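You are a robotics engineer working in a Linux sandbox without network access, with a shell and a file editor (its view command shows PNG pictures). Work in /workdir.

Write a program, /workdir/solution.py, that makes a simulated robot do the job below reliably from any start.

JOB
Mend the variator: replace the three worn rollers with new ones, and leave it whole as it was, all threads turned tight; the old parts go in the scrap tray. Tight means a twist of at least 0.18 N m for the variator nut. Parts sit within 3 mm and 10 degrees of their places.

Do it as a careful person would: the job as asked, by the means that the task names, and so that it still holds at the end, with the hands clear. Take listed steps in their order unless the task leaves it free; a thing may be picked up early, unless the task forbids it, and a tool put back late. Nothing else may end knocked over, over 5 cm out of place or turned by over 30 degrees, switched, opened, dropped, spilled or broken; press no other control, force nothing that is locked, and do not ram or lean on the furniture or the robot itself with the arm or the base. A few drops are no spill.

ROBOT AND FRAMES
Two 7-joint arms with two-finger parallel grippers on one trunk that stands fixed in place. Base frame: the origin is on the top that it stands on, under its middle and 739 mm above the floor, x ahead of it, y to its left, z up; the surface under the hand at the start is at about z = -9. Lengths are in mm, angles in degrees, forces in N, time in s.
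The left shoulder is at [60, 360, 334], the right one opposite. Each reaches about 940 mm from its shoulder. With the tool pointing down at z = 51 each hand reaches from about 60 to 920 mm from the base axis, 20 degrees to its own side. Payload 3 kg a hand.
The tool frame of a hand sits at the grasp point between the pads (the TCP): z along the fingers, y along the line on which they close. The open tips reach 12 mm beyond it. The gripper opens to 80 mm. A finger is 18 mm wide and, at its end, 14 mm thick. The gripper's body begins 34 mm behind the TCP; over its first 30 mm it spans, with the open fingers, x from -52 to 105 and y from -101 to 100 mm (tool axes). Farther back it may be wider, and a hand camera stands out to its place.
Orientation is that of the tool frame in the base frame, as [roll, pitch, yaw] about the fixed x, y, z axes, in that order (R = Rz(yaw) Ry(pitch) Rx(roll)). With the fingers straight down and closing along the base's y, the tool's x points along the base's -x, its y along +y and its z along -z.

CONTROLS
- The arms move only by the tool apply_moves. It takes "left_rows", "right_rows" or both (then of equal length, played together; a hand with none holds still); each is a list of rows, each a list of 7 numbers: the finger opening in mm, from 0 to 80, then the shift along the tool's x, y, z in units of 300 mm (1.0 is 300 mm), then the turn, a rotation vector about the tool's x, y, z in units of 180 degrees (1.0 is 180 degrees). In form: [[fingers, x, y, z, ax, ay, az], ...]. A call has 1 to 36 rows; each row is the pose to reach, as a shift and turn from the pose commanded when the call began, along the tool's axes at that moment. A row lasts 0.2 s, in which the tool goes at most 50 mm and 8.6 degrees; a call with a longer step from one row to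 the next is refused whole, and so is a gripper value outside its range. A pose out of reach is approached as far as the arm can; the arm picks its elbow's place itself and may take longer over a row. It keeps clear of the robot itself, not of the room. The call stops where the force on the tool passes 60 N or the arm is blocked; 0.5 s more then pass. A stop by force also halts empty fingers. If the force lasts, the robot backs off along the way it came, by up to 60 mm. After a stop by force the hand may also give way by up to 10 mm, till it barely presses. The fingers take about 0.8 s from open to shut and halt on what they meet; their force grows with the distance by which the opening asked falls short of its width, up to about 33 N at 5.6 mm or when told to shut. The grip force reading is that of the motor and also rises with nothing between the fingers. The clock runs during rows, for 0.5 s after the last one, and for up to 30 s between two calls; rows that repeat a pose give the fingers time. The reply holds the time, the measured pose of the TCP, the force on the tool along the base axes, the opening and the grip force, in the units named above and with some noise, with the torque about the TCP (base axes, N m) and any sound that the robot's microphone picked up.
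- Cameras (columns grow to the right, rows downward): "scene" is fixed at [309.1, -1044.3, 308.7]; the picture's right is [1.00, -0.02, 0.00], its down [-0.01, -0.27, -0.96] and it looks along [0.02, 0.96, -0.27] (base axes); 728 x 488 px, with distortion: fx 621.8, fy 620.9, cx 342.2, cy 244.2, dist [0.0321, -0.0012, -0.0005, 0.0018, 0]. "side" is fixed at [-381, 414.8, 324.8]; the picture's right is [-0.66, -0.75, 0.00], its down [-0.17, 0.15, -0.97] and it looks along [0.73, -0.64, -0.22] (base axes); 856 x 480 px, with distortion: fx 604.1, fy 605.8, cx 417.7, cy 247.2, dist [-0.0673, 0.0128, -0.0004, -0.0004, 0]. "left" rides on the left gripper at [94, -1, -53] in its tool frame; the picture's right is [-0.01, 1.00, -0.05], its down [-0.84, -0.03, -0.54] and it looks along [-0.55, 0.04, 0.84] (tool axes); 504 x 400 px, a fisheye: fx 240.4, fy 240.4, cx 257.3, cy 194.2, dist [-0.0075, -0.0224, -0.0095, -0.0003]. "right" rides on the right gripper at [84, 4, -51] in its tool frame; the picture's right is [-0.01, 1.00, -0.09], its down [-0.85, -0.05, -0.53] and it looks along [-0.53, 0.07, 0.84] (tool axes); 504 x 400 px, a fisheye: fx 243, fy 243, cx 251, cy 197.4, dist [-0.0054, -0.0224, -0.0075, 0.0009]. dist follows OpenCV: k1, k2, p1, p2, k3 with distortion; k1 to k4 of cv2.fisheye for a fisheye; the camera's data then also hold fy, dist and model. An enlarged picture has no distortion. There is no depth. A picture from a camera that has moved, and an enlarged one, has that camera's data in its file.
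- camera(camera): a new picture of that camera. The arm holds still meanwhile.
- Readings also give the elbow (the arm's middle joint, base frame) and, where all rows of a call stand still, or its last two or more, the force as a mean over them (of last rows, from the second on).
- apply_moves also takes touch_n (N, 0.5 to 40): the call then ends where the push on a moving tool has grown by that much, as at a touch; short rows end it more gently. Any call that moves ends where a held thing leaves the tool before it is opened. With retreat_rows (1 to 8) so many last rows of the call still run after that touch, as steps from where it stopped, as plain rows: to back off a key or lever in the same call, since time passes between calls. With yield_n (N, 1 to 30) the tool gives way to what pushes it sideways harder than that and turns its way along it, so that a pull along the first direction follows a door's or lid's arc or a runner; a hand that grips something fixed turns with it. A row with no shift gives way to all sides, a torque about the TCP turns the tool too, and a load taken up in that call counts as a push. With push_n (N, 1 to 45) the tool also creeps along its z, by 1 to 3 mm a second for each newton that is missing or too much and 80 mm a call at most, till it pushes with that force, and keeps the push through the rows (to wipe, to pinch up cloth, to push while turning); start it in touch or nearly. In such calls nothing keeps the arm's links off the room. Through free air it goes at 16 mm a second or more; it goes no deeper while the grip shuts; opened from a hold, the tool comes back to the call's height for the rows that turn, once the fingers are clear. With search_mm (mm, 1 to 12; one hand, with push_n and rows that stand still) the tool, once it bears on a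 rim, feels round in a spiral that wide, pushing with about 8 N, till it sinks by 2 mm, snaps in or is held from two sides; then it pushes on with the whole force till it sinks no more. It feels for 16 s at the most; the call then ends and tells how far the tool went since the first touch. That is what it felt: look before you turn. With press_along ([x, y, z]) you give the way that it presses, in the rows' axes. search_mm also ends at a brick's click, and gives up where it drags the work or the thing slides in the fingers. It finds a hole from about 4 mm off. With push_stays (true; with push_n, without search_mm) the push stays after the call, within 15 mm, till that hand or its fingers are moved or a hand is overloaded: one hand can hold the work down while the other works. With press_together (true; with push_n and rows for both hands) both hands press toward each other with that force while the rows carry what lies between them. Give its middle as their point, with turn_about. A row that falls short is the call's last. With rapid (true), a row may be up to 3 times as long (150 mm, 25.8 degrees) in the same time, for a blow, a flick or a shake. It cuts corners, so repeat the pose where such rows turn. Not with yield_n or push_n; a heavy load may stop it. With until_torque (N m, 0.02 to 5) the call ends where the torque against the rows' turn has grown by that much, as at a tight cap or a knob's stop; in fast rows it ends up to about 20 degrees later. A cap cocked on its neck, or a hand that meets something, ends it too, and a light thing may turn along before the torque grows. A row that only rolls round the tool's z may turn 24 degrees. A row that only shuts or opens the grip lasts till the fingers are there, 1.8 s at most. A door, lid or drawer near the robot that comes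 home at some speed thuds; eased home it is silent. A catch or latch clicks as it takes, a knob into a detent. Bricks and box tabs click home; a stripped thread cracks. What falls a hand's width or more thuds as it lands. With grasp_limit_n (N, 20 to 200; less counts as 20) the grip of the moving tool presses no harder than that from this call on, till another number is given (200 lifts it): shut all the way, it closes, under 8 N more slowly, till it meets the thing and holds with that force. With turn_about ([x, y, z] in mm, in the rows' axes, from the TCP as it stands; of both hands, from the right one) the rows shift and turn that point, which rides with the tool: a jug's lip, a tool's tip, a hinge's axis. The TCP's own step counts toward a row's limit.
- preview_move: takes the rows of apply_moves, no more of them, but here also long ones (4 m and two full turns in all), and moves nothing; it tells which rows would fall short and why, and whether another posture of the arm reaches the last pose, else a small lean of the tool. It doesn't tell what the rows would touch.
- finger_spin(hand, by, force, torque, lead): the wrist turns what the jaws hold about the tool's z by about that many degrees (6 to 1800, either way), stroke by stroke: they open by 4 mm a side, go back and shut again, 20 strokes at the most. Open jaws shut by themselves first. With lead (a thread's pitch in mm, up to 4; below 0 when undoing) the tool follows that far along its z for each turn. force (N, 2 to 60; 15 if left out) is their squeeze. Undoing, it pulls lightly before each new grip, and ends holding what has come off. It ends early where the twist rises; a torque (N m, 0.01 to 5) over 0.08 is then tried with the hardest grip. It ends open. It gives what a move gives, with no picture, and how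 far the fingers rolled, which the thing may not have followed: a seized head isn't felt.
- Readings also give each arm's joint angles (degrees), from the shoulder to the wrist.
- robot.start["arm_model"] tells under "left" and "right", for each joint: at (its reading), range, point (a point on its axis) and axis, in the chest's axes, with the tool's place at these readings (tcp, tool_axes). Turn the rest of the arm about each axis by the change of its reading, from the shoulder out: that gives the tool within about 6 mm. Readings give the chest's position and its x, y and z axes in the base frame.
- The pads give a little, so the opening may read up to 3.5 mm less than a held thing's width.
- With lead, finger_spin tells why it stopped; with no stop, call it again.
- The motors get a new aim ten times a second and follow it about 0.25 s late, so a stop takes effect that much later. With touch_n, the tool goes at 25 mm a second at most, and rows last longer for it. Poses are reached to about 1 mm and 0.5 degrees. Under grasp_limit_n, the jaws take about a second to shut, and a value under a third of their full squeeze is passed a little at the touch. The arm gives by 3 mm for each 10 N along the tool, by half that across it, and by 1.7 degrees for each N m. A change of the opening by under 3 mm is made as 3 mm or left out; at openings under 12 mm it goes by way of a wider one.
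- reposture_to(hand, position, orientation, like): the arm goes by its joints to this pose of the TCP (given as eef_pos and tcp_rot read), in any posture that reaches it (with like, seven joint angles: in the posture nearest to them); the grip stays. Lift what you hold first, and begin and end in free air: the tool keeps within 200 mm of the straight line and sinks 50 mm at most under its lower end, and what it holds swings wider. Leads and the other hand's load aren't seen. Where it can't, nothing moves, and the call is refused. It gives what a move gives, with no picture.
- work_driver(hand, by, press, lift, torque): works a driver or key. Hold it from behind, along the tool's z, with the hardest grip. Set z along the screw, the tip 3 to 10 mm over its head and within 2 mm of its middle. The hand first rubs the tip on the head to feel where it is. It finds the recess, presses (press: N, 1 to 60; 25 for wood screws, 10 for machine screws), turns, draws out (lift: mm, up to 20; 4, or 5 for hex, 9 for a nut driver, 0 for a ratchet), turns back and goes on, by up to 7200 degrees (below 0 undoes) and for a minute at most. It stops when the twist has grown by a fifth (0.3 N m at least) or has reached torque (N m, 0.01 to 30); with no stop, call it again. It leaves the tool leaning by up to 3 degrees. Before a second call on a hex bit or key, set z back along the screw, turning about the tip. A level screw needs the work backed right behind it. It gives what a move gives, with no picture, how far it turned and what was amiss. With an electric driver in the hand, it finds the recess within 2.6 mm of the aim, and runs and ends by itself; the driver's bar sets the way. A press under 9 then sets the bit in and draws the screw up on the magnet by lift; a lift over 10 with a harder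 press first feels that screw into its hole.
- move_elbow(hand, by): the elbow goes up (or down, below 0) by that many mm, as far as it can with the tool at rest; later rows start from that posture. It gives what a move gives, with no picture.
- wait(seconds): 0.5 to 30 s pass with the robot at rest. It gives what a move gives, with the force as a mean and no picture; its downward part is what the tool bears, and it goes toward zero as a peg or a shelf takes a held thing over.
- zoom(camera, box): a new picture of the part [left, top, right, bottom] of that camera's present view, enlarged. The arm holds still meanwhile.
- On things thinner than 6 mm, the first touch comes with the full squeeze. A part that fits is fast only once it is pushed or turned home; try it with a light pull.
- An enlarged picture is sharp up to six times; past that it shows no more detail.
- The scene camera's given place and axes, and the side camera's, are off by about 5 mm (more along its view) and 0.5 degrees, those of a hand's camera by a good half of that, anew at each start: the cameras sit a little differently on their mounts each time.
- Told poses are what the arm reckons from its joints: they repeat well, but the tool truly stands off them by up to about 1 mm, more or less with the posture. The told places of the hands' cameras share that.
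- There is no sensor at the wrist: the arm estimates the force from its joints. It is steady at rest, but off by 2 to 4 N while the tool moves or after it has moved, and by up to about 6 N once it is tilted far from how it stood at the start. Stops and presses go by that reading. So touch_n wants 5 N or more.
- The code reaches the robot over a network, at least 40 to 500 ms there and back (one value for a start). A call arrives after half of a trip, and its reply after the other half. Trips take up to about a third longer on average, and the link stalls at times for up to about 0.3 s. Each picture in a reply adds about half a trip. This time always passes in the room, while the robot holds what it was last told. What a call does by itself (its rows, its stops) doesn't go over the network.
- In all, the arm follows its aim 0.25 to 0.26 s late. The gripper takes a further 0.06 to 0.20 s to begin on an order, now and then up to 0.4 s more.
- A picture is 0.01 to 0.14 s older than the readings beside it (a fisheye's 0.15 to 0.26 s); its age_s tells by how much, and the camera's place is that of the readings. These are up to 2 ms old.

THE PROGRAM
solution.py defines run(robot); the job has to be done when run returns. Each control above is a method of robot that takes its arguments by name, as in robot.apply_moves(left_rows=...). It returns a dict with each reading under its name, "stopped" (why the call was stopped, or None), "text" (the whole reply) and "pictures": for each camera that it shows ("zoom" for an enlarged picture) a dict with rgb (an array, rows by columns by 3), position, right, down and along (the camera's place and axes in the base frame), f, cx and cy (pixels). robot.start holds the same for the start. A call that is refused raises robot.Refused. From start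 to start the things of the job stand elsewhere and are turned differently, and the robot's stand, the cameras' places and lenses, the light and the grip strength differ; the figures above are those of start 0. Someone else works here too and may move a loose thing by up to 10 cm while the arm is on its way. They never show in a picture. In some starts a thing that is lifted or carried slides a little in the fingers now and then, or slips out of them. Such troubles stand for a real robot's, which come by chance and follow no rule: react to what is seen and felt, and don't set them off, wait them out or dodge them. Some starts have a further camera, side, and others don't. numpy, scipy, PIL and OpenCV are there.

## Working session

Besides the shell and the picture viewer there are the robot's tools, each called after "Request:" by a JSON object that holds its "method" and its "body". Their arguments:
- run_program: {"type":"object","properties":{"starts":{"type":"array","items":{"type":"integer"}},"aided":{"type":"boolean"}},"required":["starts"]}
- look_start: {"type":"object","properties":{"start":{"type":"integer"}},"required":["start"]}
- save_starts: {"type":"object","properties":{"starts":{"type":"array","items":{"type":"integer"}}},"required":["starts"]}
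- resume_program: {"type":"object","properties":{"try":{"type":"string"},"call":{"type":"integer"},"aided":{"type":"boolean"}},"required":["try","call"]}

Start 0 reads:
time_s: 0.0
left_eef_pos: [540.0, 39.9, 312.8]
left_tcp_rot: [-180.0, 0.0, 180.0]
left_contact_force: [0.0, 0.0, 0.0]
left_moment: [0.0, 0.0, 0.0]
left_width: 80.0
left_gripper_force: 0.0
left_joint angles: [27.1, 6.0, 6.8, 113.9, -0.8, 60.1, 34.3]
left_elbow: [157.0, 299.0, 640.0]
right_eef_pos: [523.5, -375.5, 249.7]
right_tcp_rot: [180.0, 0.1, -179.9]
right_contact_force: [0.0, 0.1, 0.0]
right_moment: [-0.01, 0.0, 0.0]
right_width: 80.0
right_gripper_force: 0.0
right_joint angles: [-2.8, -7.9, 0.8, 141.0, 0.2, 46.8, -2.1]
right_elbow: [98.0, -360.9, 658.0]
chest position: [0.1, -0.1, 333.9]
chest axes: [[1.0, 0.0002, 0.0], [-0.0002, 1.0, 0.0], [0.0, 0.0, 1.0]]
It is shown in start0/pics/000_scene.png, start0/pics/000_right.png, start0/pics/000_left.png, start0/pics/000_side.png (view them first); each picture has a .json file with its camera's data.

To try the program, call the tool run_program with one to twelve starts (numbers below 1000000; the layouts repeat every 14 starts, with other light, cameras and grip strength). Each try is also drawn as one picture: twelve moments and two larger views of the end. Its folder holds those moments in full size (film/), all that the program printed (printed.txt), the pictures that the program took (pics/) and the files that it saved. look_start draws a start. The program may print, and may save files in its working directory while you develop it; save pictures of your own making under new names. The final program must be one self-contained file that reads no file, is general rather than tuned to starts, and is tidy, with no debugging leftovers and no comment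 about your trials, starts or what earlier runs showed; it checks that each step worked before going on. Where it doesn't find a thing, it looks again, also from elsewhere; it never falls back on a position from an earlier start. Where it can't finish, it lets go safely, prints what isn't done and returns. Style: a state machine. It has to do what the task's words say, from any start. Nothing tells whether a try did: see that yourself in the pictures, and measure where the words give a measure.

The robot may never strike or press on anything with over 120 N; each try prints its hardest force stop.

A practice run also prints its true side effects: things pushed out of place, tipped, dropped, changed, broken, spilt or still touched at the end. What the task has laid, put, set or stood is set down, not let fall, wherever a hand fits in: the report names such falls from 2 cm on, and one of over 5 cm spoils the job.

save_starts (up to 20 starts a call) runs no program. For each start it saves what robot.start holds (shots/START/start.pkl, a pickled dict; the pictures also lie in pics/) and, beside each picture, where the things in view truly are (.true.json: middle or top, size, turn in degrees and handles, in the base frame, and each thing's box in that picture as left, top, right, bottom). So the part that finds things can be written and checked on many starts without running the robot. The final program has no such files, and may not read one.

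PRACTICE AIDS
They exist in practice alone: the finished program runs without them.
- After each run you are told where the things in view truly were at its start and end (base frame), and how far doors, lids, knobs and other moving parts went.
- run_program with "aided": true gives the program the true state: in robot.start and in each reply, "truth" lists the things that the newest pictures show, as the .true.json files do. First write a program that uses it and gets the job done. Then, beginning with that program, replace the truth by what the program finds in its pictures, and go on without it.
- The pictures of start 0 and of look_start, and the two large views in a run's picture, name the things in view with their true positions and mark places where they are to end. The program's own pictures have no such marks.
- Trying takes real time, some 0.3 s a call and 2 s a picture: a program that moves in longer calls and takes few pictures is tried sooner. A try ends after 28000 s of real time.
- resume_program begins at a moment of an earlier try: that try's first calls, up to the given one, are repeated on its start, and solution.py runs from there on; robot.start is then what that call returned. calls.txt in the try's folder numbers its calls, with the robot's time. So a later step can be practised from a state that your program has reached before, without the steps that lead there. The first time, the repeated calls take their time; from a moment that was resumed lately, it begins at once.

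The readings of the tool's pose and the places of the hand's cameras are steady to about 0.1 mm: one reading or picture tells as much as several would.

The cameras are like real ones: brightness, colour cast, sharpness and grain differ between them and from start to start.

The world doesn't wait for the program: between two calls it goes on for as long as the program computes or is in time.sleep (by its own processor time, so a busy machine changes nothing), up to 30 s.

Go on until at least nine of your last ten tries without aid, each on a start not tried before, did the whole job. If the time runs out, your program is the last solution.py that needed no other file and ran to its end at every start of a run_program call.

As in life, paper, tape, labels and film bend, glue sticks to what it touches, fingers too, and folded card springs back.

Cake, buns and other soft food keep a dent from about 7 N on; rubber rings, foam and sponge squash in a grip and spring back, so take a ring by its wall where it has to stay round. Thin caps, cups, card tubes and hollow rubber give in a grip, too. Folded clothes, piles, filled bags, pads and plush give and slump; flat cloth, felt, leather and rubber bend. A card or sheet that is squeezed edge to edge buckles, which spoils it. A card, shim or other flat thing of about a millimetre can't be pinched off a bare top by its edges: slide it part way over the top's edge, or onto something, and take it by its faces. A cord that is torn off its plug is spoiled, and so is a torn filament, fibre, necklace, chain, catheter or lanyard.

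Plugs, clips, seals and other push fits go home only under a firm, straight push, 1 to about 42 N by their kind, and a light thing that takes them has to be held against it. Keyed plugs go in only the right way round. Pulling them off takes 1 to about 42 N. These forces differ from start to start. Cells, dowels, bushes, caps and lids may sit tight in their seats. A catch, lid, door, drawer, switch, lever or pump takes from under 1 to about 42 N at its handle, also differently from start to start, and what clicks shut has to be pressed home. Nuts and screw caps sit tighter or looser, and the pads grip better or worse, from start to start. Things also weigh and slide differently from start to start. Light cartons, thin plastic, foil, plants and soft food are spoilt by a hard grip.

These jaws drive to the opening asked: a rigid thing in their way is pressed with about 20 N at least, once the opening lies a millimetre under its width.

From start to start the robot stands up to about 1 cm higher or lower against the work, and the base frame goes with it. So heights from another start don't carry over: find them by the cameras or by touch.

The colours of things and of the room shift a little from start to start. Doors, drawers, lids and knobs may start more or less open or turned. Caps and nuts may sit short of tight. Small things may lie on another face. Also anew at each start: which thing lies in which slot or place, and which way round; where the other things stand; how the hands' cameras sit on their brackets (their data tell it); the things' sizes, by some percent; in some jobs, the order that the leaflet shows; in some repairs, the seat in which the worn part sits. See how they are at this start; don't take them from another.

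```bash
cd /workdir; ls -laR . | head -60; cat start0/pics/*.json; nproc; free -g; python3 -c "import cv2, scipy, numpy; print(cv2.__version__, scipy.__version__, numpy.__version__)"
```

```text
.:
total 16
drwxr-xr-x  4 agent agent 4096 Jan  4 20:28 .
drwxr-xr-x 22 root  root  4096 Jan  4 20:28 ..
drwxr-xr-x  2 agent agent 4096 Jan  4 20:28 pics
drwxr-xr-x  3 agent agent 4096 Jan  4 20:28 start0

./pics:
total 8
drwxr-xr-x 2 agent agent 4096 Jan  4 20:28 .
drwxr-xr-x 4 agent agent 4096 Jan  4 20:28 ..

./start0:
total 12
drwxr-xr-x 3 agent agent 4096 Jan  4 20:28 .
drwxr-xr-x 4 agent agent 4096 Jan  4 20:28 ..
drwxr-xr-x 2 agent agent 4096 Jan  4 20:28 pics

./start0/pics:
total 1636
drwxr-xr-x 2 agent agent   4096 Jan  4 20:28 .
drwxr-xr-x 3 agent agent   4096 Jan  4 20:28 ..
-rw-r--r-- 1 agent agent    273 Jan  1  1970 000_left.json
-rw-r--r-- 1 agent agent 285854 Jan  1  1970 000_left.png
-rw-r--r-- 1 agent agent    274 Jan  1  1970 000_right.json
-rw-r--r-- 1 agent agent 297703 Jan  1  1970 000_right.png
-rw-r--r-- 1 agent agent    276 Jan  1  1970 000_scene.json
-rw-r--r-- 1 agent agent 477345 Jan  1  1970 000_scene.png
-rw-r--r-- 1 agent agent    276 Jan  1  1970 000_side.json
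-rw-r--r-- 1 agent agent 581652 Jan  1  1970 000_side.png
{"position": [446.9, 39.4, 366.0], "right": [0.0074, 0.9987, 0.0507], "down": [0.8369, -0.0339, 0.5463], "along": [0.5474, 0.0384, -0.8361], "f": 240.4, "cx": 257.3, "cy": 194.2, "fy": 240.4, "dist": [-0.0075, -0.0224, -0.0095, -0.0003], "model": "fisheye", "age_s": 0.202}{"position": [438.6, -370.7, 300.8], "right": [0.0029, 0.9961, 0.0882], "down": [0.8434, -0.0498, 0.5351], "along": [0.5374, 0.0728, -0.8402], "f": 243.0, "cx": 251.0, "cy": 197.4, "fy": 243.0, "dist": [-0.0054, -0.0224, -0.0075, 0.0009], "model": "fisheye", "age_s": 0.192}{"position": [309.1, -1044.3, 308.7], "right": [0.9998, -0.0211, 0.0], "down": [-0.0056, -0.2655, -0.9641], "along": [0.0203, 0.9639, -0.2656], "f": 621.8, "cx": 342.2, "cy": 244.2, "fy": 620.9, "dist": [0.0321, -0.0012, -0.0005, 0.0018, 0], "model": "radial", "age_s": 0.101}{"position": [-381.0, 414.8, 324.8], "right": [-0.6579, -0.7531, 0.0], "down": [-0.1694, 0.148, -0.9744], "along": [0.7338, -0.6411, -0.2249], "f": 604.1, "cx": 417.7, "cy": 247.2, "fy": 605.8, "dist": [-0.0673, 0.0128, -0.0004, -0.0004, 0], "model": "radial", "age_s": 0.102}2
               total        used        free      shared  buff/cache   available
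Mem:               3           0           3           0           0           3
Swap:              0           0           0
4.12.0 1.16.1 2.3.5
```

View /workdir/start0/pics/000_scene.png

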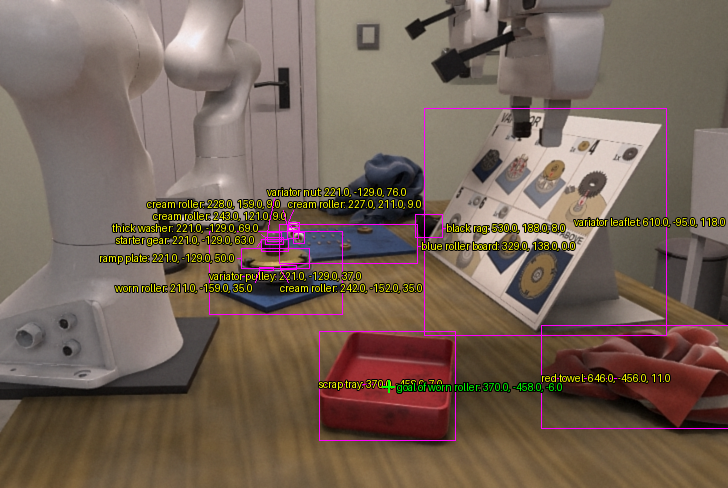

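View /workdir/start0/pics/000_right.png

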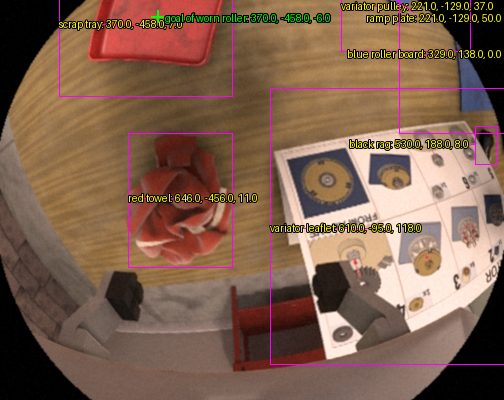

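View /workdir/start0/pics/000_left.png

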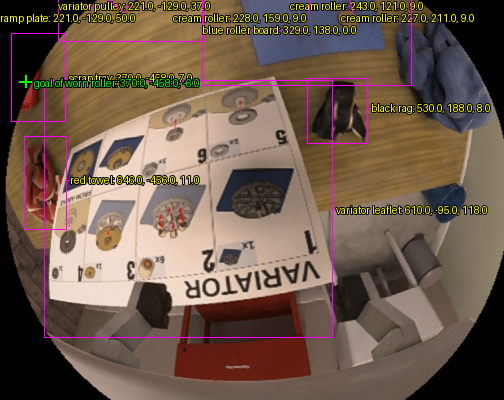

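View /workdir/start0/pics/000_side.png

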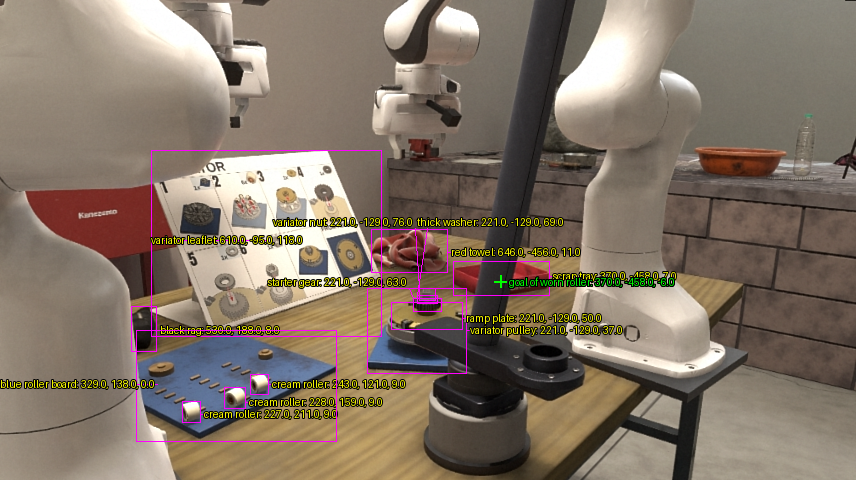

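Request:
{"method": "save_starts", "body": {"starts": [0,1,2,3,4,5,6,7,8,9,10,11,12,13]}}

```text
shots/0: start.pkl, pics/000_scene.true.json, pics/000_right.true.json, pics/000_left.true.json, pics/000_side.true.json
shots/1: start.pkl, pics/000_scene.true.json, pics/000_right.true.json, pics/000_left.true.json, pics/000_side.true.json
shots/2: start.pkl, pics/000_scene.true.json, pics/000_right.true.json, pics/000_left.true.json, pics/000_side.true.json
shots/3: start.pkl, pics/000_scene.true.json, pics/000_right.true.json, pics/000_left.true.json, pics/000_side.true.json
shots/4: start.pkl, pics/000_scene.true.json, pics/000_right.true.json, pics/000_left.true.json, pics/000_side.true.json
shots/5: start.pkl, pics/000_scene.true.json, pics/000_right.true.json, pics/000_left.true.json, pics/000_side.true.json
shots/6: start.pkl, pics/000_scene.true.json, pics/000_right.true.json, pics/000_left.true.json, pics/000_side.true.json
shots/7: start.pkl, pics/000_scene.true.json, pics/000_right.true.json, pics/000_left.true.json, pics/000_side.true.json
shots/8: start.pkl, pics/000_scene.true.json, pics/000_right.true.json, pics/000_left.true.json, pics/000_side.true.json
shots/9: start.pkl, pics/000_scene.true.json, pics/000_right.true.json, pics/000_left.true.json, pics/000_side.true.json
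shots/10: start.pkl, pics/000_scene.true.json, pics/000_right.true.json, pics/000_left.true.json, pics/000_side.true.json
shots/11: start.pkl, pics/000_scene.true.json, pics/000_right.true.json, pics/000_left.true.json, pics/000_side.true.json
shots/12: start.pkl, pics/000_scene.true.json, pics/000_right.true.json, pics/000_left.true.json, pics/000_side.true.json
shots/13: start.pkl, pics/000_scene.true.json, pics/000_right.true.json, pics/000_left.true.json, pics/000_side.true.json
```

```bash
cd /workdir; ls -R shots/0; cat shots/0/pics/000_scene.true.json; echo; cat shots/0/pics/000_side.true.json; python3 -c "
import pickle
s=pickle.load(open('shots/0/start.pkl','rb'))
for k,v in s.items():
    if k=='pictures':
        for c,p in v.items(): print(c,{a:(b if a!='rgb' else b.shape) for a,b in p.items()})
    else: print(k,repr(v))
"
```

```text
shots/0:
pics
start.pkl

shots/0/pics:
000_left.json
000_left.png
000_left.true.json
000_right.json
000_right.png
000_right.true.json
000_scene.json
000_scene.png
000_scene.true.json
000_side.json
000_side.png
000_side.true.json
{"time_s": 0.0, "things": [{"name": "variator pulley", "centre": [221.0, -129.0, 37.0], "size": [145.0, 145.0, 92.0], "yaw": -48.0, "tilt": 0, "foot_top_z": [-9.0, 83.0], "box": [209, 231, 342, 314]}, {"name": "cream roller", "centre": [242.0, -152.0, 35.0], "size": [19.0, 19.0, 14.0], "yaw": -48.0, "tilt": 90, "foot_top_z": [25.0, 45.0], "box": [280, 265, 296, 269]}, {"name": "cream roller", "centre": [243.0, 121.0, 9.0], "size": [19.0, 19.0, 14.0], "yaw": -177.0, "tilt": 90, "foot_top_z": [-1.0, 19.0], "box": [293, 232, 304, 243]}, {"name": "cream roller", "centre": [227.0, 211.0, 9.0], "size": [19.0, 19.0, 14.0], "yaw": -3.0, "tilt": 90, "foot_top_z": [-1.0, 19.0], "box": [288, 222, 299, 230]}, {"name":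 "cream roller", "centre": [228.0, 159.0, 9.0], "size": [19.0, 19.0, 14.0], "yaw": -160.0, "tilt": 90, "foot_top_z": [-1.0, 19.0], "box": [287, 227, 298, 238]}, {"name": "ramp plate", "centre": [221.0, -129.0, 50.0], "size": [101.0, 101.0, 16.0], "yaw": -48.0, "tilt": 0, "foot_top_z": [42.0, 58.0], "box": [241, 248, 309, 268]}, {"name": "starter gear", "centre": [221.0, -129.0, 63.0], "size": [38.0, 38.0, 9.0], "yaw": -48.0, "tilt": 0, "foot_top_z": [58.0, 67.0], "box": [261, 239, 288, 251]}, {"name": "thick washer", "centre": [221.0, -129.0, 69.0], "size": [27.0, 26.0, 5.0], "yaw": -48.0, "tilt": 0, "foot_top_z": [67.0, 72.0], "box": [265, 237, 283, 244]}, {"name": "variator nut", "centre": [221.0, -129.0, 76.0], "size": [18.0, 21.0, 9.0], "yaw": -48.0, "tilt": 0, "foot_top_z": [72.0, 81.0], "box": [267, 232, 281, 241]}, {"name": "worn roller", "centre": [211.0, -159.0, 35.0], "size": [19.0, 19.0, 14.0], "yaw": -108.0, "tilt": 90, "foot_top_z": [25.0, 45.0], "box": [259, 267, 273, 270]}, {"name": "scrap tray", "top": [370.0, -458.0, -6.0], "size": [150.0, 113.0], "yaw": -103.0}, {"name": "red towel", "centre": [646.0, -456.0, 11.0], "corners": [[724.0, -529.0, -8.0], [688.0, -381.0, 12.0], [536.0, -414.0, -6.0], [532.0, -470.0, 9.0]], "top_z": 54.0, "own_corners": [[659.0, -456.0, -8.0], [536.0, -414.0, -6.0], [621.0, -529.0, -5.0], [717.0, -460.0, -9.0]], "lies_open": 0.2, "box": [541, 325, 732, 428]}, {"name": "variator leaflet", "centre": [610.0, -95.0, 118.0], "size": [403.0, 185.0, 254.0], "yaw": -78.0, "tilt": 0, "foot_top_z": [-9.0, 245.0], "box": [424, 108, 666, 335]}, {"name": "scrap tray", "centre": [370.0, -458.0, 7.0], "size": [156.0, 119.0, 33.0], "yaw": -103.0, "tilt": 0, "foot_top_z": [-9.0, 24.0], "box": [319, 331, 455, 440]}, {"name": "black rag", "centre":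 [530.0, 188.0, 8.0], "corners": [[567.0, 145.0, -7.0], [580.0, 234.0, 3.0], [478.0, 203.0, 11.0], [483.0, 172.0, 2.0]], "top_z": 31.0, "own_corners": [[580.0, 234.0, 3.0], [536.0, 219.0, -9.0], [564.0, 198.0, 15.0], [577.0, 185.0, -9.0]], "lies_open": 0.23, "box": [415, 214, 442, 237]}, {"name": "blue roller board", "centre": [329.0, 138.0, 0.0], "size": [213.0, 222.0, 19.0], "yaw": -76.0, "tilt": 0, "foot_top_z": [-9.0, 10.0], "box": [279, 224, 417, 263]}]}
{"time_s": 0.0, "things": [{"name": "variator pulley", "centre": [221.0, -129.0, 37.0], "size": [145.0, 145.0, 92.0], "yaw": -48.0, "tilt": 0, "foot_top_z": [-9.0, 83.0], "box": [367, 288, 466, 373]}, {"name": "cream roller", "centre": [242.0, -152.0, 35.0], "size": [19.0, 19.0, 14.0], "yaw": -48.0, "tilt": 90, "foot_top_z": [25.0, 45.0]}, {"name": "cream roller", "centre": [243.0, 121.0, 9.0], "size": [19.0, 19.0, 14.0], "yaw": -177.0, "tilt": 90, "foot_top_z": [-1.0, 19.0], "box": [250, 374, 268, 394]}, {"name": "cream roller", "centre": [227.0, 211.0, 9.0], "size": [19.0, 19.0, 14.0], "yaw": -3.0, "tilt": 90, "foot_top_z": [-1.0, 19.0], "box": [182, 401, 200, 422]}, {"name": "cream roller", "centre": [228.0, 159.0, 9.0], "size": [19.0, 19.0, 14.0], "yaw": -160.0, "tilt": 90, "foot_top_z": [-1.0, 19.0], "box": [224, 387, 245, 408]}, {"name": "ramp plate", "centre": [221.0, -129.0, 50.0], "size": [101.0, 101.0, 16.0], "yaw": -48.0, "tilt": 0, "foot_top_z": [42.0, 58.0], "box": [391, 302, 462, 329]}, {"name": "starter gear", "centre": [221.0, -129.0, 63.0], "size": [38.0, 38.0, 9.0], "yaw": -48.0, "tilt": 0, "foot_top_z": [58.0, 67.0], "box": [413, 298, 441, 311]}, {"name": "thick washer", "centre": [221.0, -129.0, 69.0], "size": [27.0, 26.0, 5.0], "yaw": -48.0, "tilt": 0, "foot_top_z": [67.0, 72.0], "box": [417, 295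, 437, 303]}, {"name": "variator nut", "centre": [221.0, -129.0, 76.0], "size": [18.0, 21.0, 9.0], "yaw": -48.0, "tilt": 0, "foot_top_z": [72.0, 81.0], "box": [419, 288, 435, 300]}, {"name": "worn roller", "centre": [211.0, -159.0, 35.0], "size": [19.0, 19.0, 14.0], "yaw": -108.0, "tilt": 90, "foot_top_z": [25.0, 45.0]}, {"name": "scrap tray", "top": [370.0, -458.0, -6.0], "size": [150.0, 113.0], "yaw": -103.0}, {"name": "red towel", "centre": [646.0, -456.0, 11.0], "corners": [[724.0, -529.0, -8.0], [688.0, -381.0, 12.0], [536.0, -414.0, -6.0], [532.0, -470.0, 9.0]], "top_z": 54.0, "own_corners": [[659.0, -456.0, -8.0], [536.0, -414.0, -6.0], [621.0, -529.0, -5.0], [717.0, -460.0, -9.0]], "lies_open": 0.2, "box": [371, 229, 447, 272]}, {"name": "variator leaflet", "centre": [610.0, -95.0, 118.0], "size": [403.0, 185.0, 254.0], "yaw": -78.0, "tilt": 0, "foot_top_z": [-9.0, 245.0], "box": [151, 150, 381, 336]}, {"name": "scrap tray", "centre": [370.0, -458.0, 7.0], "size": [156.0, 119.0, 33.0], "yaw": -103.0, "tilt": 0, "foot_top_z": [-9.0, 24.0], "box": [453, 261, 549, 295]}, {"name": "black rag", "centre": [530.0, 188.0, 8.0], "corners": [[567.0, 145.0, -7.0], [580.0, 234.0, 3.0], [478.0, 203.0, 11.0], [483.0, 172.0, 2.0]], "top_z": 31.0, "own_corners": [[580.0, 234.0, 3.0], [536.0, 219.0, -9.0], [564.0, 198.0, 15.0], [577.0, 185.0, -9.0]], "lies_open": 0.23, "box": [131, 306, 156, 351]}, {"name": "blue roller board", "centre": [329.0, 138.0, 0.0], "size": [213.0, 222.0, 19.0], "yaw": -76.0, "tilt": 0, "foot_top_z": [-9.0, 10.0], "box": [136, 330, 336, 441]}]}stopped None
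text 'time_s: 0.0\nleft_eef_pos: [540.0, 39.9, 312.8]\nleft_tcp_rot: [-180.0, 0.0, 180.0]\nleft_contact_force: [0.0, 0.0, 0.0]\nleft_moment: [0.0, 0.0, 0.0]\nleft_width: 80.0\nleft_gripper_force: 0.0\nleft_joint angles: [27.1, 6.0, 6.8, 113.9, -0.8, 60.1, 34.3]\nleft_elbow: [157.0, 299.0, 640.0]\nright_eef_pos: [523.5, -375.5, 249.7]\nright_tcp_rot: [180.0, 0.1, -179.9]\nright_contact_force: [0.0, 0.1, 0.0]\nright_moment: [-0.01, 0.0, 0.0]\nright_width: 80.0\nright_gripper_force: 0.0\nright_joint angles: [-2.8, -7.9, 0.8, 141.0, 0.2, 46.8, -2.1]\nright_elbow: [98.0, -360.9, 658.0]\nchest position: [0.1, -0.1, 333.9]\nchest axes: [[1.0, 0.0002, 0.0], [-0.0002, 1.0, 0.0], [0.0, 0.0, 1.0]]'
time_s 0.0
left_eef_pos [540.0, 39.9, 312.8]
left_tcp_rot [-180.0, 0.0, 180.0]
left_contact_force [0.0, 0.0, 0.0]
left_moment [0.0, 0.0, 0.0]
left_width 80.0
left_gripper_force 0.0
left_joint angles [27.1, 6.0, 6.8, 113.9, -0.8, 60.1, 34.3]
left_elbow [157.0, 299.0, 640.0]
right_eef_pos [523.5, -375.5, 249.7]
right_tcp_rot [180.0, 0.1, -179.9]
right_contact_force [0.0, 0.1, 0.0]
right_moment [-0.01, 0.0, 0.0]
right_width 80.0
right_gripper_force 0.0
right_joint angles [-2.8, -7.9, 0.8, 141.0, 0.2, 46.8, -2.1]
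right_elbow [98.0, -360.9, 658.0]
chest position [0.1, -0.1, 333.9]
chest axes [[1.0, 0.0002, 0.0], [-0.0002, 1.0, 0.0], [0.0, 0.0, 1.0]]
scene {'position': array([  309.1, -1044.3,   308.7]), 'right': array([ 0.9998, -0.0211,  0.    ]), 'down': array([-0.0056, -0.2655, -0.9641]), 'along': array([ 0.0203,  0.9639, -0.2656]), 'f': 621.8, 'cx': 342.2, 'cy': 244.2, 'fy': 620.9, 'dist': array([ 0.0321, -0.0012, -0.0005,  0.0018,  0.    ]), 'model': 'radial', 'age_s': 0.101, 'rgb': (488, 728, 3)}
right {'position': array([ 438.6, -370.7,  300.8]), 'right': array([0.0029, 0.9961, 0.0882]), 'down': array([ 0.8434, -0.0498,  0.5351]), 'along': array([ 0.5374,  0.0728, -0.8402]), 'f': 243.0, 'cx': 251.0, 'cy': 197.4, 'fy': 243.0, 'dist': array([-0.0054, -0.0224, -0.0075,  0.0009]), 'model': 'fisheye', 'age_s': 0.192, 'rgb': (400, 504, 3)}
left {'position': array([446.9,  39.4, 366. ]), 'right': array([0.0074, 0.9987, 0.0507]), 'down': array([ 0.8369, -0.0339,  0.5463]), 'along': array([ 0.5474,  0.0384, -0.8361]), 'f': 240.4, 'cx': 257.3, 'cy': 194.2, 'fy': 240.4, 'dist': array([-0.0075, -0.0224, -0.0095, -0.0003]), 'model': 'fisheye', 'age_s': 0.202, 'rgb': (400, 504, 3)}
side {'position': array([-381. ,  414.8,  324.8]), 'right': array([-0.6579, -0.7531,  0.    ]), 'down': array([-0.1694,  0.148 , -0.9744]), 'along': array([ 0.7338, -0.6411, -0.2249]), 'f': 604.1, 'cx': 417.7, 'cy': 247.2, 'fy': 605.8, 'dist': array([-0.0673,  0.0128, -0.0004, -0.0004,  0.    ]), 'model': 'radial', 'age_s': 0.102, 'rgb': (480, 856, 3)}
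arm_model {'left': {'at': [27.13, 6.01, 6.76, 113.94, -0.8, 60.09, 34.26], 'range': [[-164.0, 164.0], [-99.0, 99.0], [-164.0, 164.0], [6.0, 174.0], [-164.0, 164.0], [-33.0, 179.0], [-209.0, 119.0]], 'point': [[60.0, 360.0, 0.0], [60.0, 360.0, 0.0], [89.5, 344.9, 314.3], [157.5, 299.1, 305.7], [467.3, 89.5, 185.8], [467.3, 89.5, 185.8], [540.0, 39.9, 78.8]], 'axis': [[0.0, 0.0, -1.0], [0.4561, 0.8899, 0.0], [-0.0932, 0.0478, -0.9945], [0.5571, 0.8303, -0.0123], [-0.7164, 0.4881, 0.4986], [0.5629, 0.8265, -0.0003], [0.0002, 0.0002, 1.0]], 'slides': [False, False, False, False, False, False, False], 'tcp': [540.0, 39.9, -21.2], 'tool_axes': [[-1.0, -0.0001, 0.0002], [0.0, 1.0, -0.0002], [-0.0002, -0.0002, -1.0]]}, 'right': {'at': [-2.76, -7.91, 0.83, 140.95, 0.15, 46.83, -2.11], 'range': [[-164.0, 164.0], [-99.0, 99.0], [-164.0, 164.0], [6.0, 174.0], [-164.0, 164.0], [-33.0, 179.0], [-209.0, 119.0]], 'point': [[60.0, -360.0, 0.0], [60.0, -360.0, 0.0], [16.6, -357.9, 313.0], [98.2, -360.6, 324.4], [435.0, -372.4, 122.6], [435.0, -372.4, 122.6], [523.2, -375.6, 15.8]], 'axis': [[0.0, 0.0, 1.0], [0.0481, 0.9988, 0.0], [-0.1374, 0.0066, 0.9905], [0.0337, 0.9994, -0.002], [0.7304, -0.026, -0.6826], [0.0355, 0.9994, -0.0001], [0.0022, -0.0002, -1.0]], 'slides': [False, False, False, False, False, False, False], 'tcp': [523.4, -375.6, -84.2], 'tool_axes': [[-1.0, -0.0012, -0.0022], [-0.0012, 1.0, -0.0002], [0.0022, -0.0002, -1.0]]}}
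```

```bash
cd /workdir; cat > /tmp/summ.py <<'E'
import json,glob,pickle,sys
for s in range(14):
    st=pickle.load(open(f'shots/{s}/start.pkl','rb'))
    print('==',s,list(st['pictures']), st['left_eef_pos'],st['left_tcp_rot'],st['right_eef_pos'],st['right_tcp_rot'], 'scene',st['pictures']['scene']['position'], st['pictures']['scene']['f'])
    seen=set()
    for f in sorted(glob.glob(f'shots/{s}/pics/*.true.json')):
        for t in json.load(open(f))['things']:
            k=(t['name'],tuple(t.get('centre',t.get('top'))))
            if k in seen: continue
            seen.add(k)
    out=[]
    seen=set()
    for f in sorted(glob.glob(f'shots/{s}/pics/*.true.json')):
        for t in json.load(open(f))['things']:
            k=(t['name'],tuple(t.get('centre',t.get('top'))))
            if k in seen: continue
            seen.add(k)
            out.append('  %s %s %s yaw %s tilt %s z %s'%(t['name'],k[1],t.get('size'),t.get('yaw'),t.get('tilt'),t.get('foot_top_z',t.get('top_z'))))
    print('\n'.join(sorted(out)).replace('.0',''))
E
python3 /tmp/summ.py
```

```text
== 0 ['scene', 'right', 'left', 'side'] [540.0, 39.9, 312.8] [-180.0, 0.0, 180.0] [523.5, -375.5, 249.7] [180.0, 0.1, -179.9] scene [  309.1 -1044.3   308.7] 621.8
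  black rag (530, 188, 8) None yaw None tilt None z 31
  blue roller board (329, 138, 0) [213, 222, 19] yaw -76 tilt 0 z [-9, 10]
  cream roller (227, 211, 9) [19, 19, 14] yaw -3 tilt 90 z [-1, 19]
  cream roller (228, 159, 9) [19, 19, 14] yaw -160 tilt 90 z [-1, 19]
  cream roller (242, -152, 35) [19, 19, 14] yaw -48 tilt 90 z [25, 45]
  cream roller (243, 121, 9) [19, 19, 14] yaw -177 tilt 90 z [-1, 19]
  ramp plate (221, -129, 50) [101, 101, 16] yaw -48 tilt 0 z [42, 58]
  red towel (646, -456, 11) None yaw None tilt None z 54
  scrap tray (370, -458, -6) [150, 113] yaw -103 tilt None z None
  scrap tray (370, -458, 7) [156, 119, 33] yaw -103 tilt 0 z [-9, 24]
  starter gear (221, -129, 63) [38, 38, 9] yaw -48 tilt 0 z [58, 67]
  thick washer (221, -129, 69) [27, 26, 5] yaw -48 tilt 0 z [67, 72]
  variator leaflet (610, -95, 118) [403, 185, 254] yaw -78 tilt 0 z [-9, 245]
  variator nut (221, -129, 76) [18, 21, 9] yaw -48 tilt 0 z [72, 81]
  variator pulley (221, -129, 37) [145, 145, 92] yaw -48 tilt 0 z [-9, 83]
  worn roller (211, -159, 35) [19, 19, 14] yaw -108 tilt 90 z [25, 45]
== 1 ['scene', 'right', 'left', 'side'] [583.9, -24.4, 251.0] [-180.0, 0.0, -179.9] [457.4, -465.4, 318.2] [180.0, 0.0, 179.9] scene [574.6 482.9 777.5] 681.6
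  black rag (485, 193, 11) None yaw None tilt None z 34
  blue roller board (278, 119, 3) [206, 216, 19] yaw -72 tilt 0 z [-6, 12]
  cream roller (191, 128, 11) [19, 19, 14] yaw -161 tilt 90 z [2, 21]
  cream roller (196, 174, 11) [19, 19, 14] yaw -170 tilt 90 z [2, 21]
  cream roller (208, 76, 11) [19, 19, 14] yaw -162 tilt 90 z [2, 21]
  ramp plate (376, -170, 51) [98, 98, 16] yaw -26 tilt 0 z [43, 59]
  red towel (636, -443, 14) None yaw None tilt None z 57
  scrap tray (379, -419, -2) [150, 122] yaw -98 tilt None z None
  scrap tray (379, -419, 12) [156, 128, 37] yaw -98 tilt 0 z [-6, 31]
  starter gear (376, -170, 64) [37, 37, 8] yaw -26 tilt 0 z [59, 68]
  thick washer (376, -170, 70) [26, 25, 5] yaw -26 tilt 0 z [68, 72]
  variator leaflet (591, -102, 136) [449, 206, 284] yaw -80 tilt 0 z [-6, 277]
  variator nut (376, -170, 77) [18, 21, 9] yaw -26 tilt 0 z [72, 81]
  variator pulley (376, -170, 39) [141, 141, 90] yaw -26 tilt 0 z [-6, 83]
  worn roller (348, -156, 37) [19, 19, 14] yaw 154 tilt 90 z [27, 46]
== 2 ['scene', 'right', 'left', 'side'] [580.3, -43.1, 275.4] [-180.0, 0.2, 180.0] [402.6, -499.6, 331.8] [-180.0, 0.0, 180.0] scene [-190.2  200.3  702.4] 590.3
  black rag (564, 69, 10) None yaw None tilt None z 33
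  blue roller board (329, 47, 2) [206, 215, 19] yaw -83 tilt 0 z [-7, 11]
  cream roller (242, 112, 10) [19, 19, 14] yaw -173 tilt 90 z [1, 20]
  cream roller (247, 66, 10) [19, 19, 14] yaw -173 tilt 90 z [1, 20]
  cream roller (249, 37, 10) [19, 19, 14] yaw -163 tilt 90 z [1, 20]
  cream roller (280, -293, 36) [19, 19, 14] yaw -140 tilt 90 z [26, 45]
  ramp plate (303, -273, 50) [98, 98, 16] yaw -140 tilt 0 z [42, 58]
  red towel (595, -585, 13) None yaw None tilt None z 56
  scrap tray (380, -498, -4) [145, 114] yaw -93 tilt None z None
  scrap tray (380, -498, 9) [151, 120, 34] yaw -93 tilt 0 z [-7, 26]
  starter gear (303, -273, 62) [37, 37, 8] yaw -140 tilt 0 z [58, 66]
  thick washer (303, -273, 69) [26, 25, 5] yaw -140 tilt 0 z [66, 71]
  variator leaflet (586, -221, 134) [449, 206, 284] yaw -86 tilt 0 z [-7, 276]
  variator nut (303, -273, 75) [18, 20, 9] yaw -140 tilt 0 z [71, 80]
  variator pulley (303, -273, 37) [140, 140, 89] yaw -140 tilt 0 z [-7, 82]
  worn roller (309, -304, 36) [19, 19, 14] yaw -80 tilt 90 z [26, 45]
== 3 ['scene', 'right', 'left', 'side'] [553.1, 85.0, 316.6] [-180.0, 0.0, 180.0] [465.6, -516.9, 287.8] [180.0, 0.0, 179.9] scene [  90.9 -738.7  877.6] 681.6
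  black rag (498, 202, 13) None yaw None tilt None z 36
  blue roller board (288, 139, 6) [218, 228, 20] yaw -87 tilt 0 z [-4, 16]
  cream roller (201, 215, 15) [20, 20, 15] yaw -177 tilt 90 z [5, 25]
  cream roller (205, 116, 15) [20, 20, 15] yaw -177 tilt 90 z [5, 25]
  cream roller (217, 185, 15) [20, 20, 15] yaw -162 tilt 90 z [5, 25]
  cream roller (293, -153, 42) [20, 20, 15] yaw 120 tilt 90 z [32, 52]
  ramp plate (310, -182, 57) [104, 104, 17] yaw -120 tilt 0 z [49, 66]
  red towel (618, -441, 17) None yaw None tilt None z 60
  scrap tray (384, -371, 1) [155, 118] yaw -70 tilt None z None
  scrap tray (384, -371, 15) [162, 124, 38] yaw -70 tilt 0 z [-4, 34]
  starter gear (310, -182, 70) [39, 39, 9] yaw -120 tilt 0 z [66, 75]
  thick washer (310, -182, 77) [28, 26, 5] yaw -120 tilt 0 z [75, 80]
  variator leaflet (592, -64, 131) [426, 195, 269] yaw -84 tilt 0 z [-4, 265]
  variator nut (310, -182, 84) [19, 22, 10] yaw -120 tilt 0 z [79, 89]
  variator pulley (310, -182, 44) [148, 148, 95] yaw -120 tilt 0 z [-4, 91]
== 4 ['scene', 'right', 'left', 'side'] [579.5, -46.5, 324.5] [180.0, 0.0, 179.9] [395.1, -447.7, 333.1] [180.0, 0.0, 179.9] scene [-271.9  293.4  721.1] 566.0
  black rag (450, 172, 9) None yaw None tilt None z 32
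  cream roller (168, 120, 11) [19, 19, 15] yaw -170 tilt 90 z [1, 20]
  cream roller (172, 155, 11) [19, 19, 15] yaw -170 tilt 90 z [1, 20]
  cream roller (189, 59, 11) [19, 19, 15] yaw -170 tilt 90 z [1, 20]
  cream roller (374, -215, 37) [19, 19, 15] yaw -60 tilt 90 z [27, 46]
  ramp plate (358, -187, 52) [102, 102, 16] yaw -60 tilt 0 z [44, 60]
  red towel (621, -460, 13) None yaw None tilt None z 55
  scrap tray (390, -472, -4) [135, 115] yaw -53 tilt None z None
  scrap tray (390, -472, 10) [141, 121, 35] yaw -53 tilt 0 z [-8, 27]
  starter gear (358, -187, 64) [38, 38, 9] yaw -60 tilt 0 z [60, 69]
  thick washer (358, -187, 71) [27, 26, 5] yaw -60 tilt 0 z [69, 74]
  variator leaflet (586, -125, 130) [436, 200, 276] yaw -79 tilt 0 z [-8, 268]
  variator nut (358, -187, 81) [18, 21, 9] yaw -147 tilt 0 z [77, 86]
  variator pulley (358, -187, 39) [145, 145, 93] yaw -60 tilt 0 z [-8, 85]
== 5 ['scene', 'right', 'left', 'side'] [556.5, -60.1, 333.1] [179.9, -0.1, 180.0] [374.5, -406.8, 333.8] [-179.7, 0.0, -179.6] scene [ -11.7 -630.3  746.8] 655.0
  cream roller (197, 239, 16) [20, 20, 15] yaw -171 tilt 90 z [6, 25]
  cream roller (205, 190, 16) [20, 20, 15] yaw 5 tilt 90 z [6, 25]
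  cream roller (213, 142, 16) [20, 20, 15] yaw -173 tilt 90 z [6, 25]
  ramp plate (342, -175, 58) [104, 104, 17] yaw -77 tilt 0 z [49, 66]
  red towel (666, -385, 17) None yaw None tilt None z 60
  scrap tray (441, -347, 1) [133, 110] yaw -74 tilt None z None
  scrap tray (441, -347, 13) [139, 116, 33] yaw -74 tilt 0 z [-3, 30]
  starter gear (342, -175, 71) [39, 39, 9] yaw -77 tilt 0 z [66, 75]
  thick washer (342, -175, 78) [28, 26, 5] yaw -77 tilt 0 z [75, 80]
  variator leaflet (631, -64, 139) [449, 206, 284] yaw -84 tilt 0 z [-3, 280]
  variator nut (342, -175, 85) [19, 22, 10] yaw -77 tilt 0 z [80, 90]
  variator pulley (342, -175, 44) [149, 149, 95] yaw -77 tilt 0 z [-3, 92]
== 6 ['scene', 'right', 'left', 'side'] [669.1, 166.3, 291.7] [-179.9, -0.1, 180.0] [460.1, -347.3, 244.4] [180.0, 0.0, -180.0] scene [308.1 710.2 679.2] 599.7
  black rag (522, 231, 8) None yaw None tilt None z 32
  blue roller board (334, 199, 1) [213, 223, 19] yaw -84 tilt 0 z [-8, 11]
  cream roller (203, -174, 36) [19, 19, 15] yaw -124 tilt 90 z [26, 46]
  cream roller (231, 233, 10) [19, 19, 15] yaw -160 tilt 90 z [0, 20]
  cream roller (243, 273, 10) [19, 19, 15] yaw -177 tilt 90 z [0, 20]
  cream roller (254, 162, 10) [19, 19, 15] yaw 176 tilt 90 z [0, 20]
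  ramp plate (221, -147, 51) [101, 102, 16] yaw -124 tilt 0 z [43, 59]
  red towel (607, -418, 12) None yaw None tilt None z 55
  scrap tray (386, -321, -5) [150, 117] yaw -85 tilt None z None
  scrap tray (386, -321, 9) [156, 123, 35] yaw -85 tilt 0 z [-8, 26]
  starter gear (221, -147, 64) [38, 38, 9] yaw -124 tilt 0 z [59, 68]
  thick washer (221, -147, 70) [27, 26, 5] yaw -124 tilt 0 z [68, 73]
  variator leaflet (616, -42, 128) [431, 197, 272] yaw -89 tilt 0 z [-8, 264]
  variator nut (221, -147, 80) [18, 21, 9] yaw 135 tilt 0 z [76, 85]
  variator pulley (221, -147, 38) [145, 145, 92] yaw -124 tilt 0 z [-8, 84]
  worn roller (235, -176, 36) [19, 19, 15] yaw -64 tilt 90 z [26, 46]
== 7 ['scene', 'right', 'left', 'side'] [484.2, -31.7, 337.6] [-180.0, 0.0, -180.0] [383.2, -551.3, 289.3] [-180.0, -0.1, 180.0] scene [-217.8  214.7  812.5] 543.8
  black rag (510, 200, 12) None yaw None tilt None z 35
  blue roller board (286, 143, 4) [205, 215, 19] yaw -85 tilt 0 z [-5, 14]
  cream roller (200, 210, 13) [19, 19, 14] yaw -175 tilt 90 z [4, 22]
  cream roller (208, 117, 13) [19, 19, 14] yaw -174 tilt 90 z [4, 22]
  cream roller (210, 148, 13) [19, 19, 14] yaw 177 tilt 90 z [4, 22]
  ramp plate (217, -245, 52) [98, 98, 16] yaw -72 tilt 0 z [45, 60]
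  red towel (666, -436, 15) None yaw None tilt None z 58
  scrap tray (404, -445, -1) [147, 117] yaw -87 tilt None z None
  scrap tray (404, -445, 13) [153, 123, 35] yaw -87 tilt 0 z [-5, 30]
  starter gear (217, -245, 65) [37, 37, 8] yaw -72 tilt 0 z [60, 69]
  thick washer (217, -245, 71) [26, 25, 5] yaw -72 tilt 0 z [69, 73]
  variator leaflet (606, -99, 136) [445, 204, 281] yaw -85 tilt 0 z [-5, 276]
  variator nut (217, -245, 78) [18, 20, 9] yaw -72 tilt 0 z [73, 82]
  variator pulley (217, -245, 40) [140, 140, 89] yaw -72 tilt 0 z [-5, 84]
== 8 ['scene', 'right', 'left', 'side'] [617.2, 21.2, 310.5] [-179.9, 0.0, -179.9] [427.5, -544.0, 355.5] [180.0, 0.0, -180.0] scene [-551.   670.3  657. ] 674.8
  black rag (498, 155, 16) None yaw None tilt None z 39
  cream roller (167, 126, 16) [18, 18, 14] yaw -175 tilt 90 z [7, 26]
  cream roller (168, 95, 16) [18, 18, 14] yaw -162 tilt 90 z [7, 26]
  cream roller (180, 178, 16) [18, 18, 14] yaw -174 tilt 90 z [7, 26]
  ramp plate (326, -196, 56) [97, 97, 16] yaw -60 tilt 0 z [48, 64]
  red towel (580, -494, 19) None yaw None tilt None z 62
  scrap tray (292, -402, 18) [146, 117, 37] yaw -108 tilt 0 z [-1, 36]
  scrap tray (292, -402, 3) [140, 111] yaw -108 tilt None z None
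  starter gear (326, -196, 68) [37, 37, 8] yaw -60 tilt 0 z [64, 72]
  thick washer (326, -196, 74) [26, 25, 5] yaw -60 tilt 0 z [72, 77]
  variator leaflet (580, -157, 139) [445, 204, 281] yaw -83 tilt 0 z [-1, 280]
  variator nut (326, -196, 81) [18, 20, 9] yaw -60 tilt 0 z [77, 86]
  variator pulley (326, -196, 43) [139, 139, 89] yaw -60 tilt 0 z [-1, 87]
== 9 ['scene', 'right', 'left', 'side'] [614.5, 101.2, 328.3] [180.0, 0.0, 180.0] [593.4, -324.6, 244.0] [180.0, 0.1, -180.0] scene [765.1 626.6 376.2] 635.8
  black rag (531, 229, 10) None yaw None tilt None z 33
  blue roller board (332, 204, 3) [213, 222, 19] yaw -81 tilt 0 z [-7, 13]
  cream roller (195, -93, 38) [19, 19, 14] yaw 77 tilt 90 z [28, 47]
  cream roller (239, 267, 12) [19, 19, 14] yaw -171 tilt 90 z [2, 21]
  cream roller (247, 219, 12) [19, 19, 14] yaw -171 tilt 90 z [2, 21]
  cream roller (254, 172, 12) [19, 19, 14] yaw -171 tilt 90 z [2, 21]
  ramp plate (188, -124, 53) [101, 101, 16] yaw -43 tilt 0 z [44, 61]
  red towel (583, -423, 14) None yaw None tilt None z 56
  scrap tray (337, -337, -3) [156, 108] yaw -99 tilt None z None
  scrap tray (337, -337, 10) [162, 113, 34] yaw -99 tilt 0 z [-7, 27]
  starter gear (188, -124, 65) [38, 38, 9] yaw -43 tilt 0 z [61, 70]
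  thick washer (188, -124, 72) [27, 26, 5] yaw -43 tilt 0 z [70, 74]
  variator leaflet (632, -96, 129) [430, 197, 272] yaw -87 tilt 0 z [-7, 265]
  variator nut (188, -124, 79) [18, 21, 9] yaw 46 tilt 0 z [75, 84]
  variator pulley (188, -124, 39) [145, 145, 92] yaw -43 tilt 0 z [-7, 85]
  worn roller (219, -115, 38) [19, 19, 14] yaw 17 tilt 90 z [28, 47]
== 10 ['scene', 'right', 'left', 'side'] [556.0, 41.0, 288.3] [179.9, 0.0, 180.0] [440.9, -507.1, 316.4] [180.0, 0.0, 179.9] scene [-381.4  250.5  662.4] 657.5
  black rag (467, 138, 15) None yaw None tilt None z 38
  blue roller board (232, 73, 7) [205, 214, 19] yaw -74 tilt 0 z [-2, 17]
  blue work t-shirt (344, 350, 42) None yaw None tilt None z 142
  cream roller (113, 121, 16) [19, 19, 14] yaw -155 tilt 90 z [6, 25]
  cream roller (148, 78, 16) [19, 19, 14] yaw -168 tilt 90 z [6, 25]
  cream roller (161, 33, 16) [19, 19, 14] yaw -164 tilt 90 z [6, 25]
  ramp plate (354, -174, 55) [98, 98, 16] yaw -92 tilt 0 z [47, 63]
  red towel (639, -493, 18) None yaw None tilt None z 61
  scrap tray (390, -431, 17) [150, 120, 37] yaw -55 tilt 0 z [-2, 35]
  scrap tray (390, -431, 2) [144, 114] yaw -55 tilt None z None
  starter gear (354, -174, 67) [37, 37, 8] yaw -92 tilt 0 z [63, 71]
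  thick washer (354, -174, 74) [26, 25, 5] yaw -92 tilt 0 z [71, 76]
  variator leaflet (624, -130, 135) [433, 199, 274] yaw -75 tilt 0 z [-2, 271]
  variator nut (354, -174, 84) [18, 20, 9] yaw -149 tilt 0 z [79, 88]
  variator pulley (354, -174, 42) [140, 140, 89] yaw -92 tilt 0 z [-2, 87]
== 11 ['scene', 'right', 'left', 'side'] [590.2, 38.9, 326.0] [180.0, 0.0, 180.0] [401.9, -371.7, 333.3] [180.0, 0.0, 179.9] scene [704.  447.6 653.5] 584.1
  black rag (543, 209, 12) None yaw None tilt None z 35
  cream roller (201, 138, 13) [19, 19, 14] yaw -170 tilt 90 z [3, 22]
  cream roller (212, 229, 13) [19, 19, 14] yaw -175 tilt 90 z [3, 22]
  cream roller (216, 182, 13) [19, 19, 14] yaw -175 tilt 90 z [3, 22]
  ramp plate (160, -135, 53) [99, 99, 16] yaw -87 tilt 0 z [45, 61]
  red towel (639, -439, 15) None yaw None tilt None z 58
  scrap tray (355, -344, -1) [155, 106] yaw -91 tilt None z None
  scrap tray (355, -344, 12) [161, 112, 33] yaw -91 tilt 0 z [-5, 28]
  starter gear (160, -135, 65) [37, 37, 8] yaw -87 tilt 0 z [61, 69]
  thick washer (160, -135, 72) [26, 25, 5] yaw -87 tilt 0 z [69, 74]
  variator leaflet (589, -73, 132) [435, 200, 275] yaw -88 tilt 0 z [-5, 270]
  variator nut (160, -135, 81) [18, 21, 9] yaw 43 tilt 0 z [76, 85]
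  variator pulley (160, -135, 40) [141, 141, 90] yaw -87 tilt 0 z [-5, 85]
== 12 ['scene', 'right', 'left', 'side'] [574.1, 103.3, 258.2] [179.9, 0.0, -179.9] [609.0, -337.4, 352.9] [180.0, 0.0, -180.0] scene [234.  729.7 636.2] 578.9
  black rag (544, 287, 15) None yaw None tilt None z 38
  blue roller board (310, 214, 7) [204, 213, 19] yaw -104 tilt 0 z [-2, 17]
  cream roller (229, 215, 16) [18, 18, 14] yaw -10 tilt 90 z [6, 25]
  cream roller (240, 260, 16) [18, 18, 14] yaw 166 tilt 90 z [6, 25]
  cream roller (251, 305, 16) [18, 18, 14] yaw 166 tilt 90 z [6, 25]
  ramp plate (280, -88, 55) [97, 97, 16] yaw -117 tilt 0 z [47, 63]
  red towel (568, -367, 18) None yaw None tilt None z 61
  scrap tray (324, -326, 15) [149, 124, 34] yaw -64 tilt 0 z [-2, 32]
  scrap tray (324, -326, 2) [143, 118] yaw -64 tilt None z None
  starter gear (280, -88, 67) [37, 37, 8] yaw -117 tilt 0 z [63, 71]
  thick washer (280, -88, 74) [26, 25, 5] yaw -117 tilt 0 z [71, 76]
  variator leaflet (603, -18, 122) [391, 179, 247] yaw -94 tilt 0 z [-2, 245]
  variator nut (280, -88, 83) [18, 20, 9] yaw 170 tilt 0 z [79, 88]
  variator pulley (280, -88, 42) [139, 139, 89] yaw -117 tilt 0 z [-2, 87]
== 13 ['scene', 'right', 'left', 'side'] [553.4, -84.1, 290.6] [180.0, 0.0, -180.0] [428.7, -537.3, 273.1] [-180.0, -0.1, 180.0] scene [1009.7 -178.5  716.6] 628.5
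  black rag (492, 210, 14) None yaw None tilt None z 37
  cream roller (212, 188, 15) [19, 19, 14] yaw -154 tilt 90 z [6, 24]
  cream roller (213, 221, 15) [19, 19, 14] yaw -161 tilt 90 z [6, 24]
  cream roller (243, 132, 15) [19, 19, 14] yaw -161 tilt 90 z [6, 24]
  ramp plate (368, -235, 55) [98, 99, 16] yaw -79 tilt 0 z [47, 63]
  red towel (645, -427, 18) None yaw None tilt None z 60
  scrap tray (405, -405, 1) [135, 116] yaw -87 tilt None z None
  scrap tray (405, -405, 14) [141, 122, 34] yaw -87 tilt 0 z [-3, 31]
  starter gear (368, -235, 67) [37, 37, 8] yaw -79 tilt 0 z [63, 71]
  thick washer (368, -235, 74) [26, 25, 5] yaw -79 tilt 0 z [71, 76]
  variator leaflet (639, -66, 123) [397, 182, 251] yaw -74 tilt 0 z [-3, 248]
  variator nut (368, -235, 82) [18, 21, 9] yaw -123 tilt 0 z [77, 86]
  variator pulley (368, -235, 42) [141, 141, 90] yaw -79 tilt 0 z [-3, 87]
```

```bash
cd /workdir; python3 -c "
import cv2,numpy as np
ims=[cv2.resize(cv2.imread(f'shots/{s}/pics/000_scene.png'),(640,430)) for s in range(12)]
cv2.imwrite('/tmp/m.png',np.vstack([np.hstack(ims[i*3:i*3+3]) for i in range(4)]))
"
```

```text
(no output)
```

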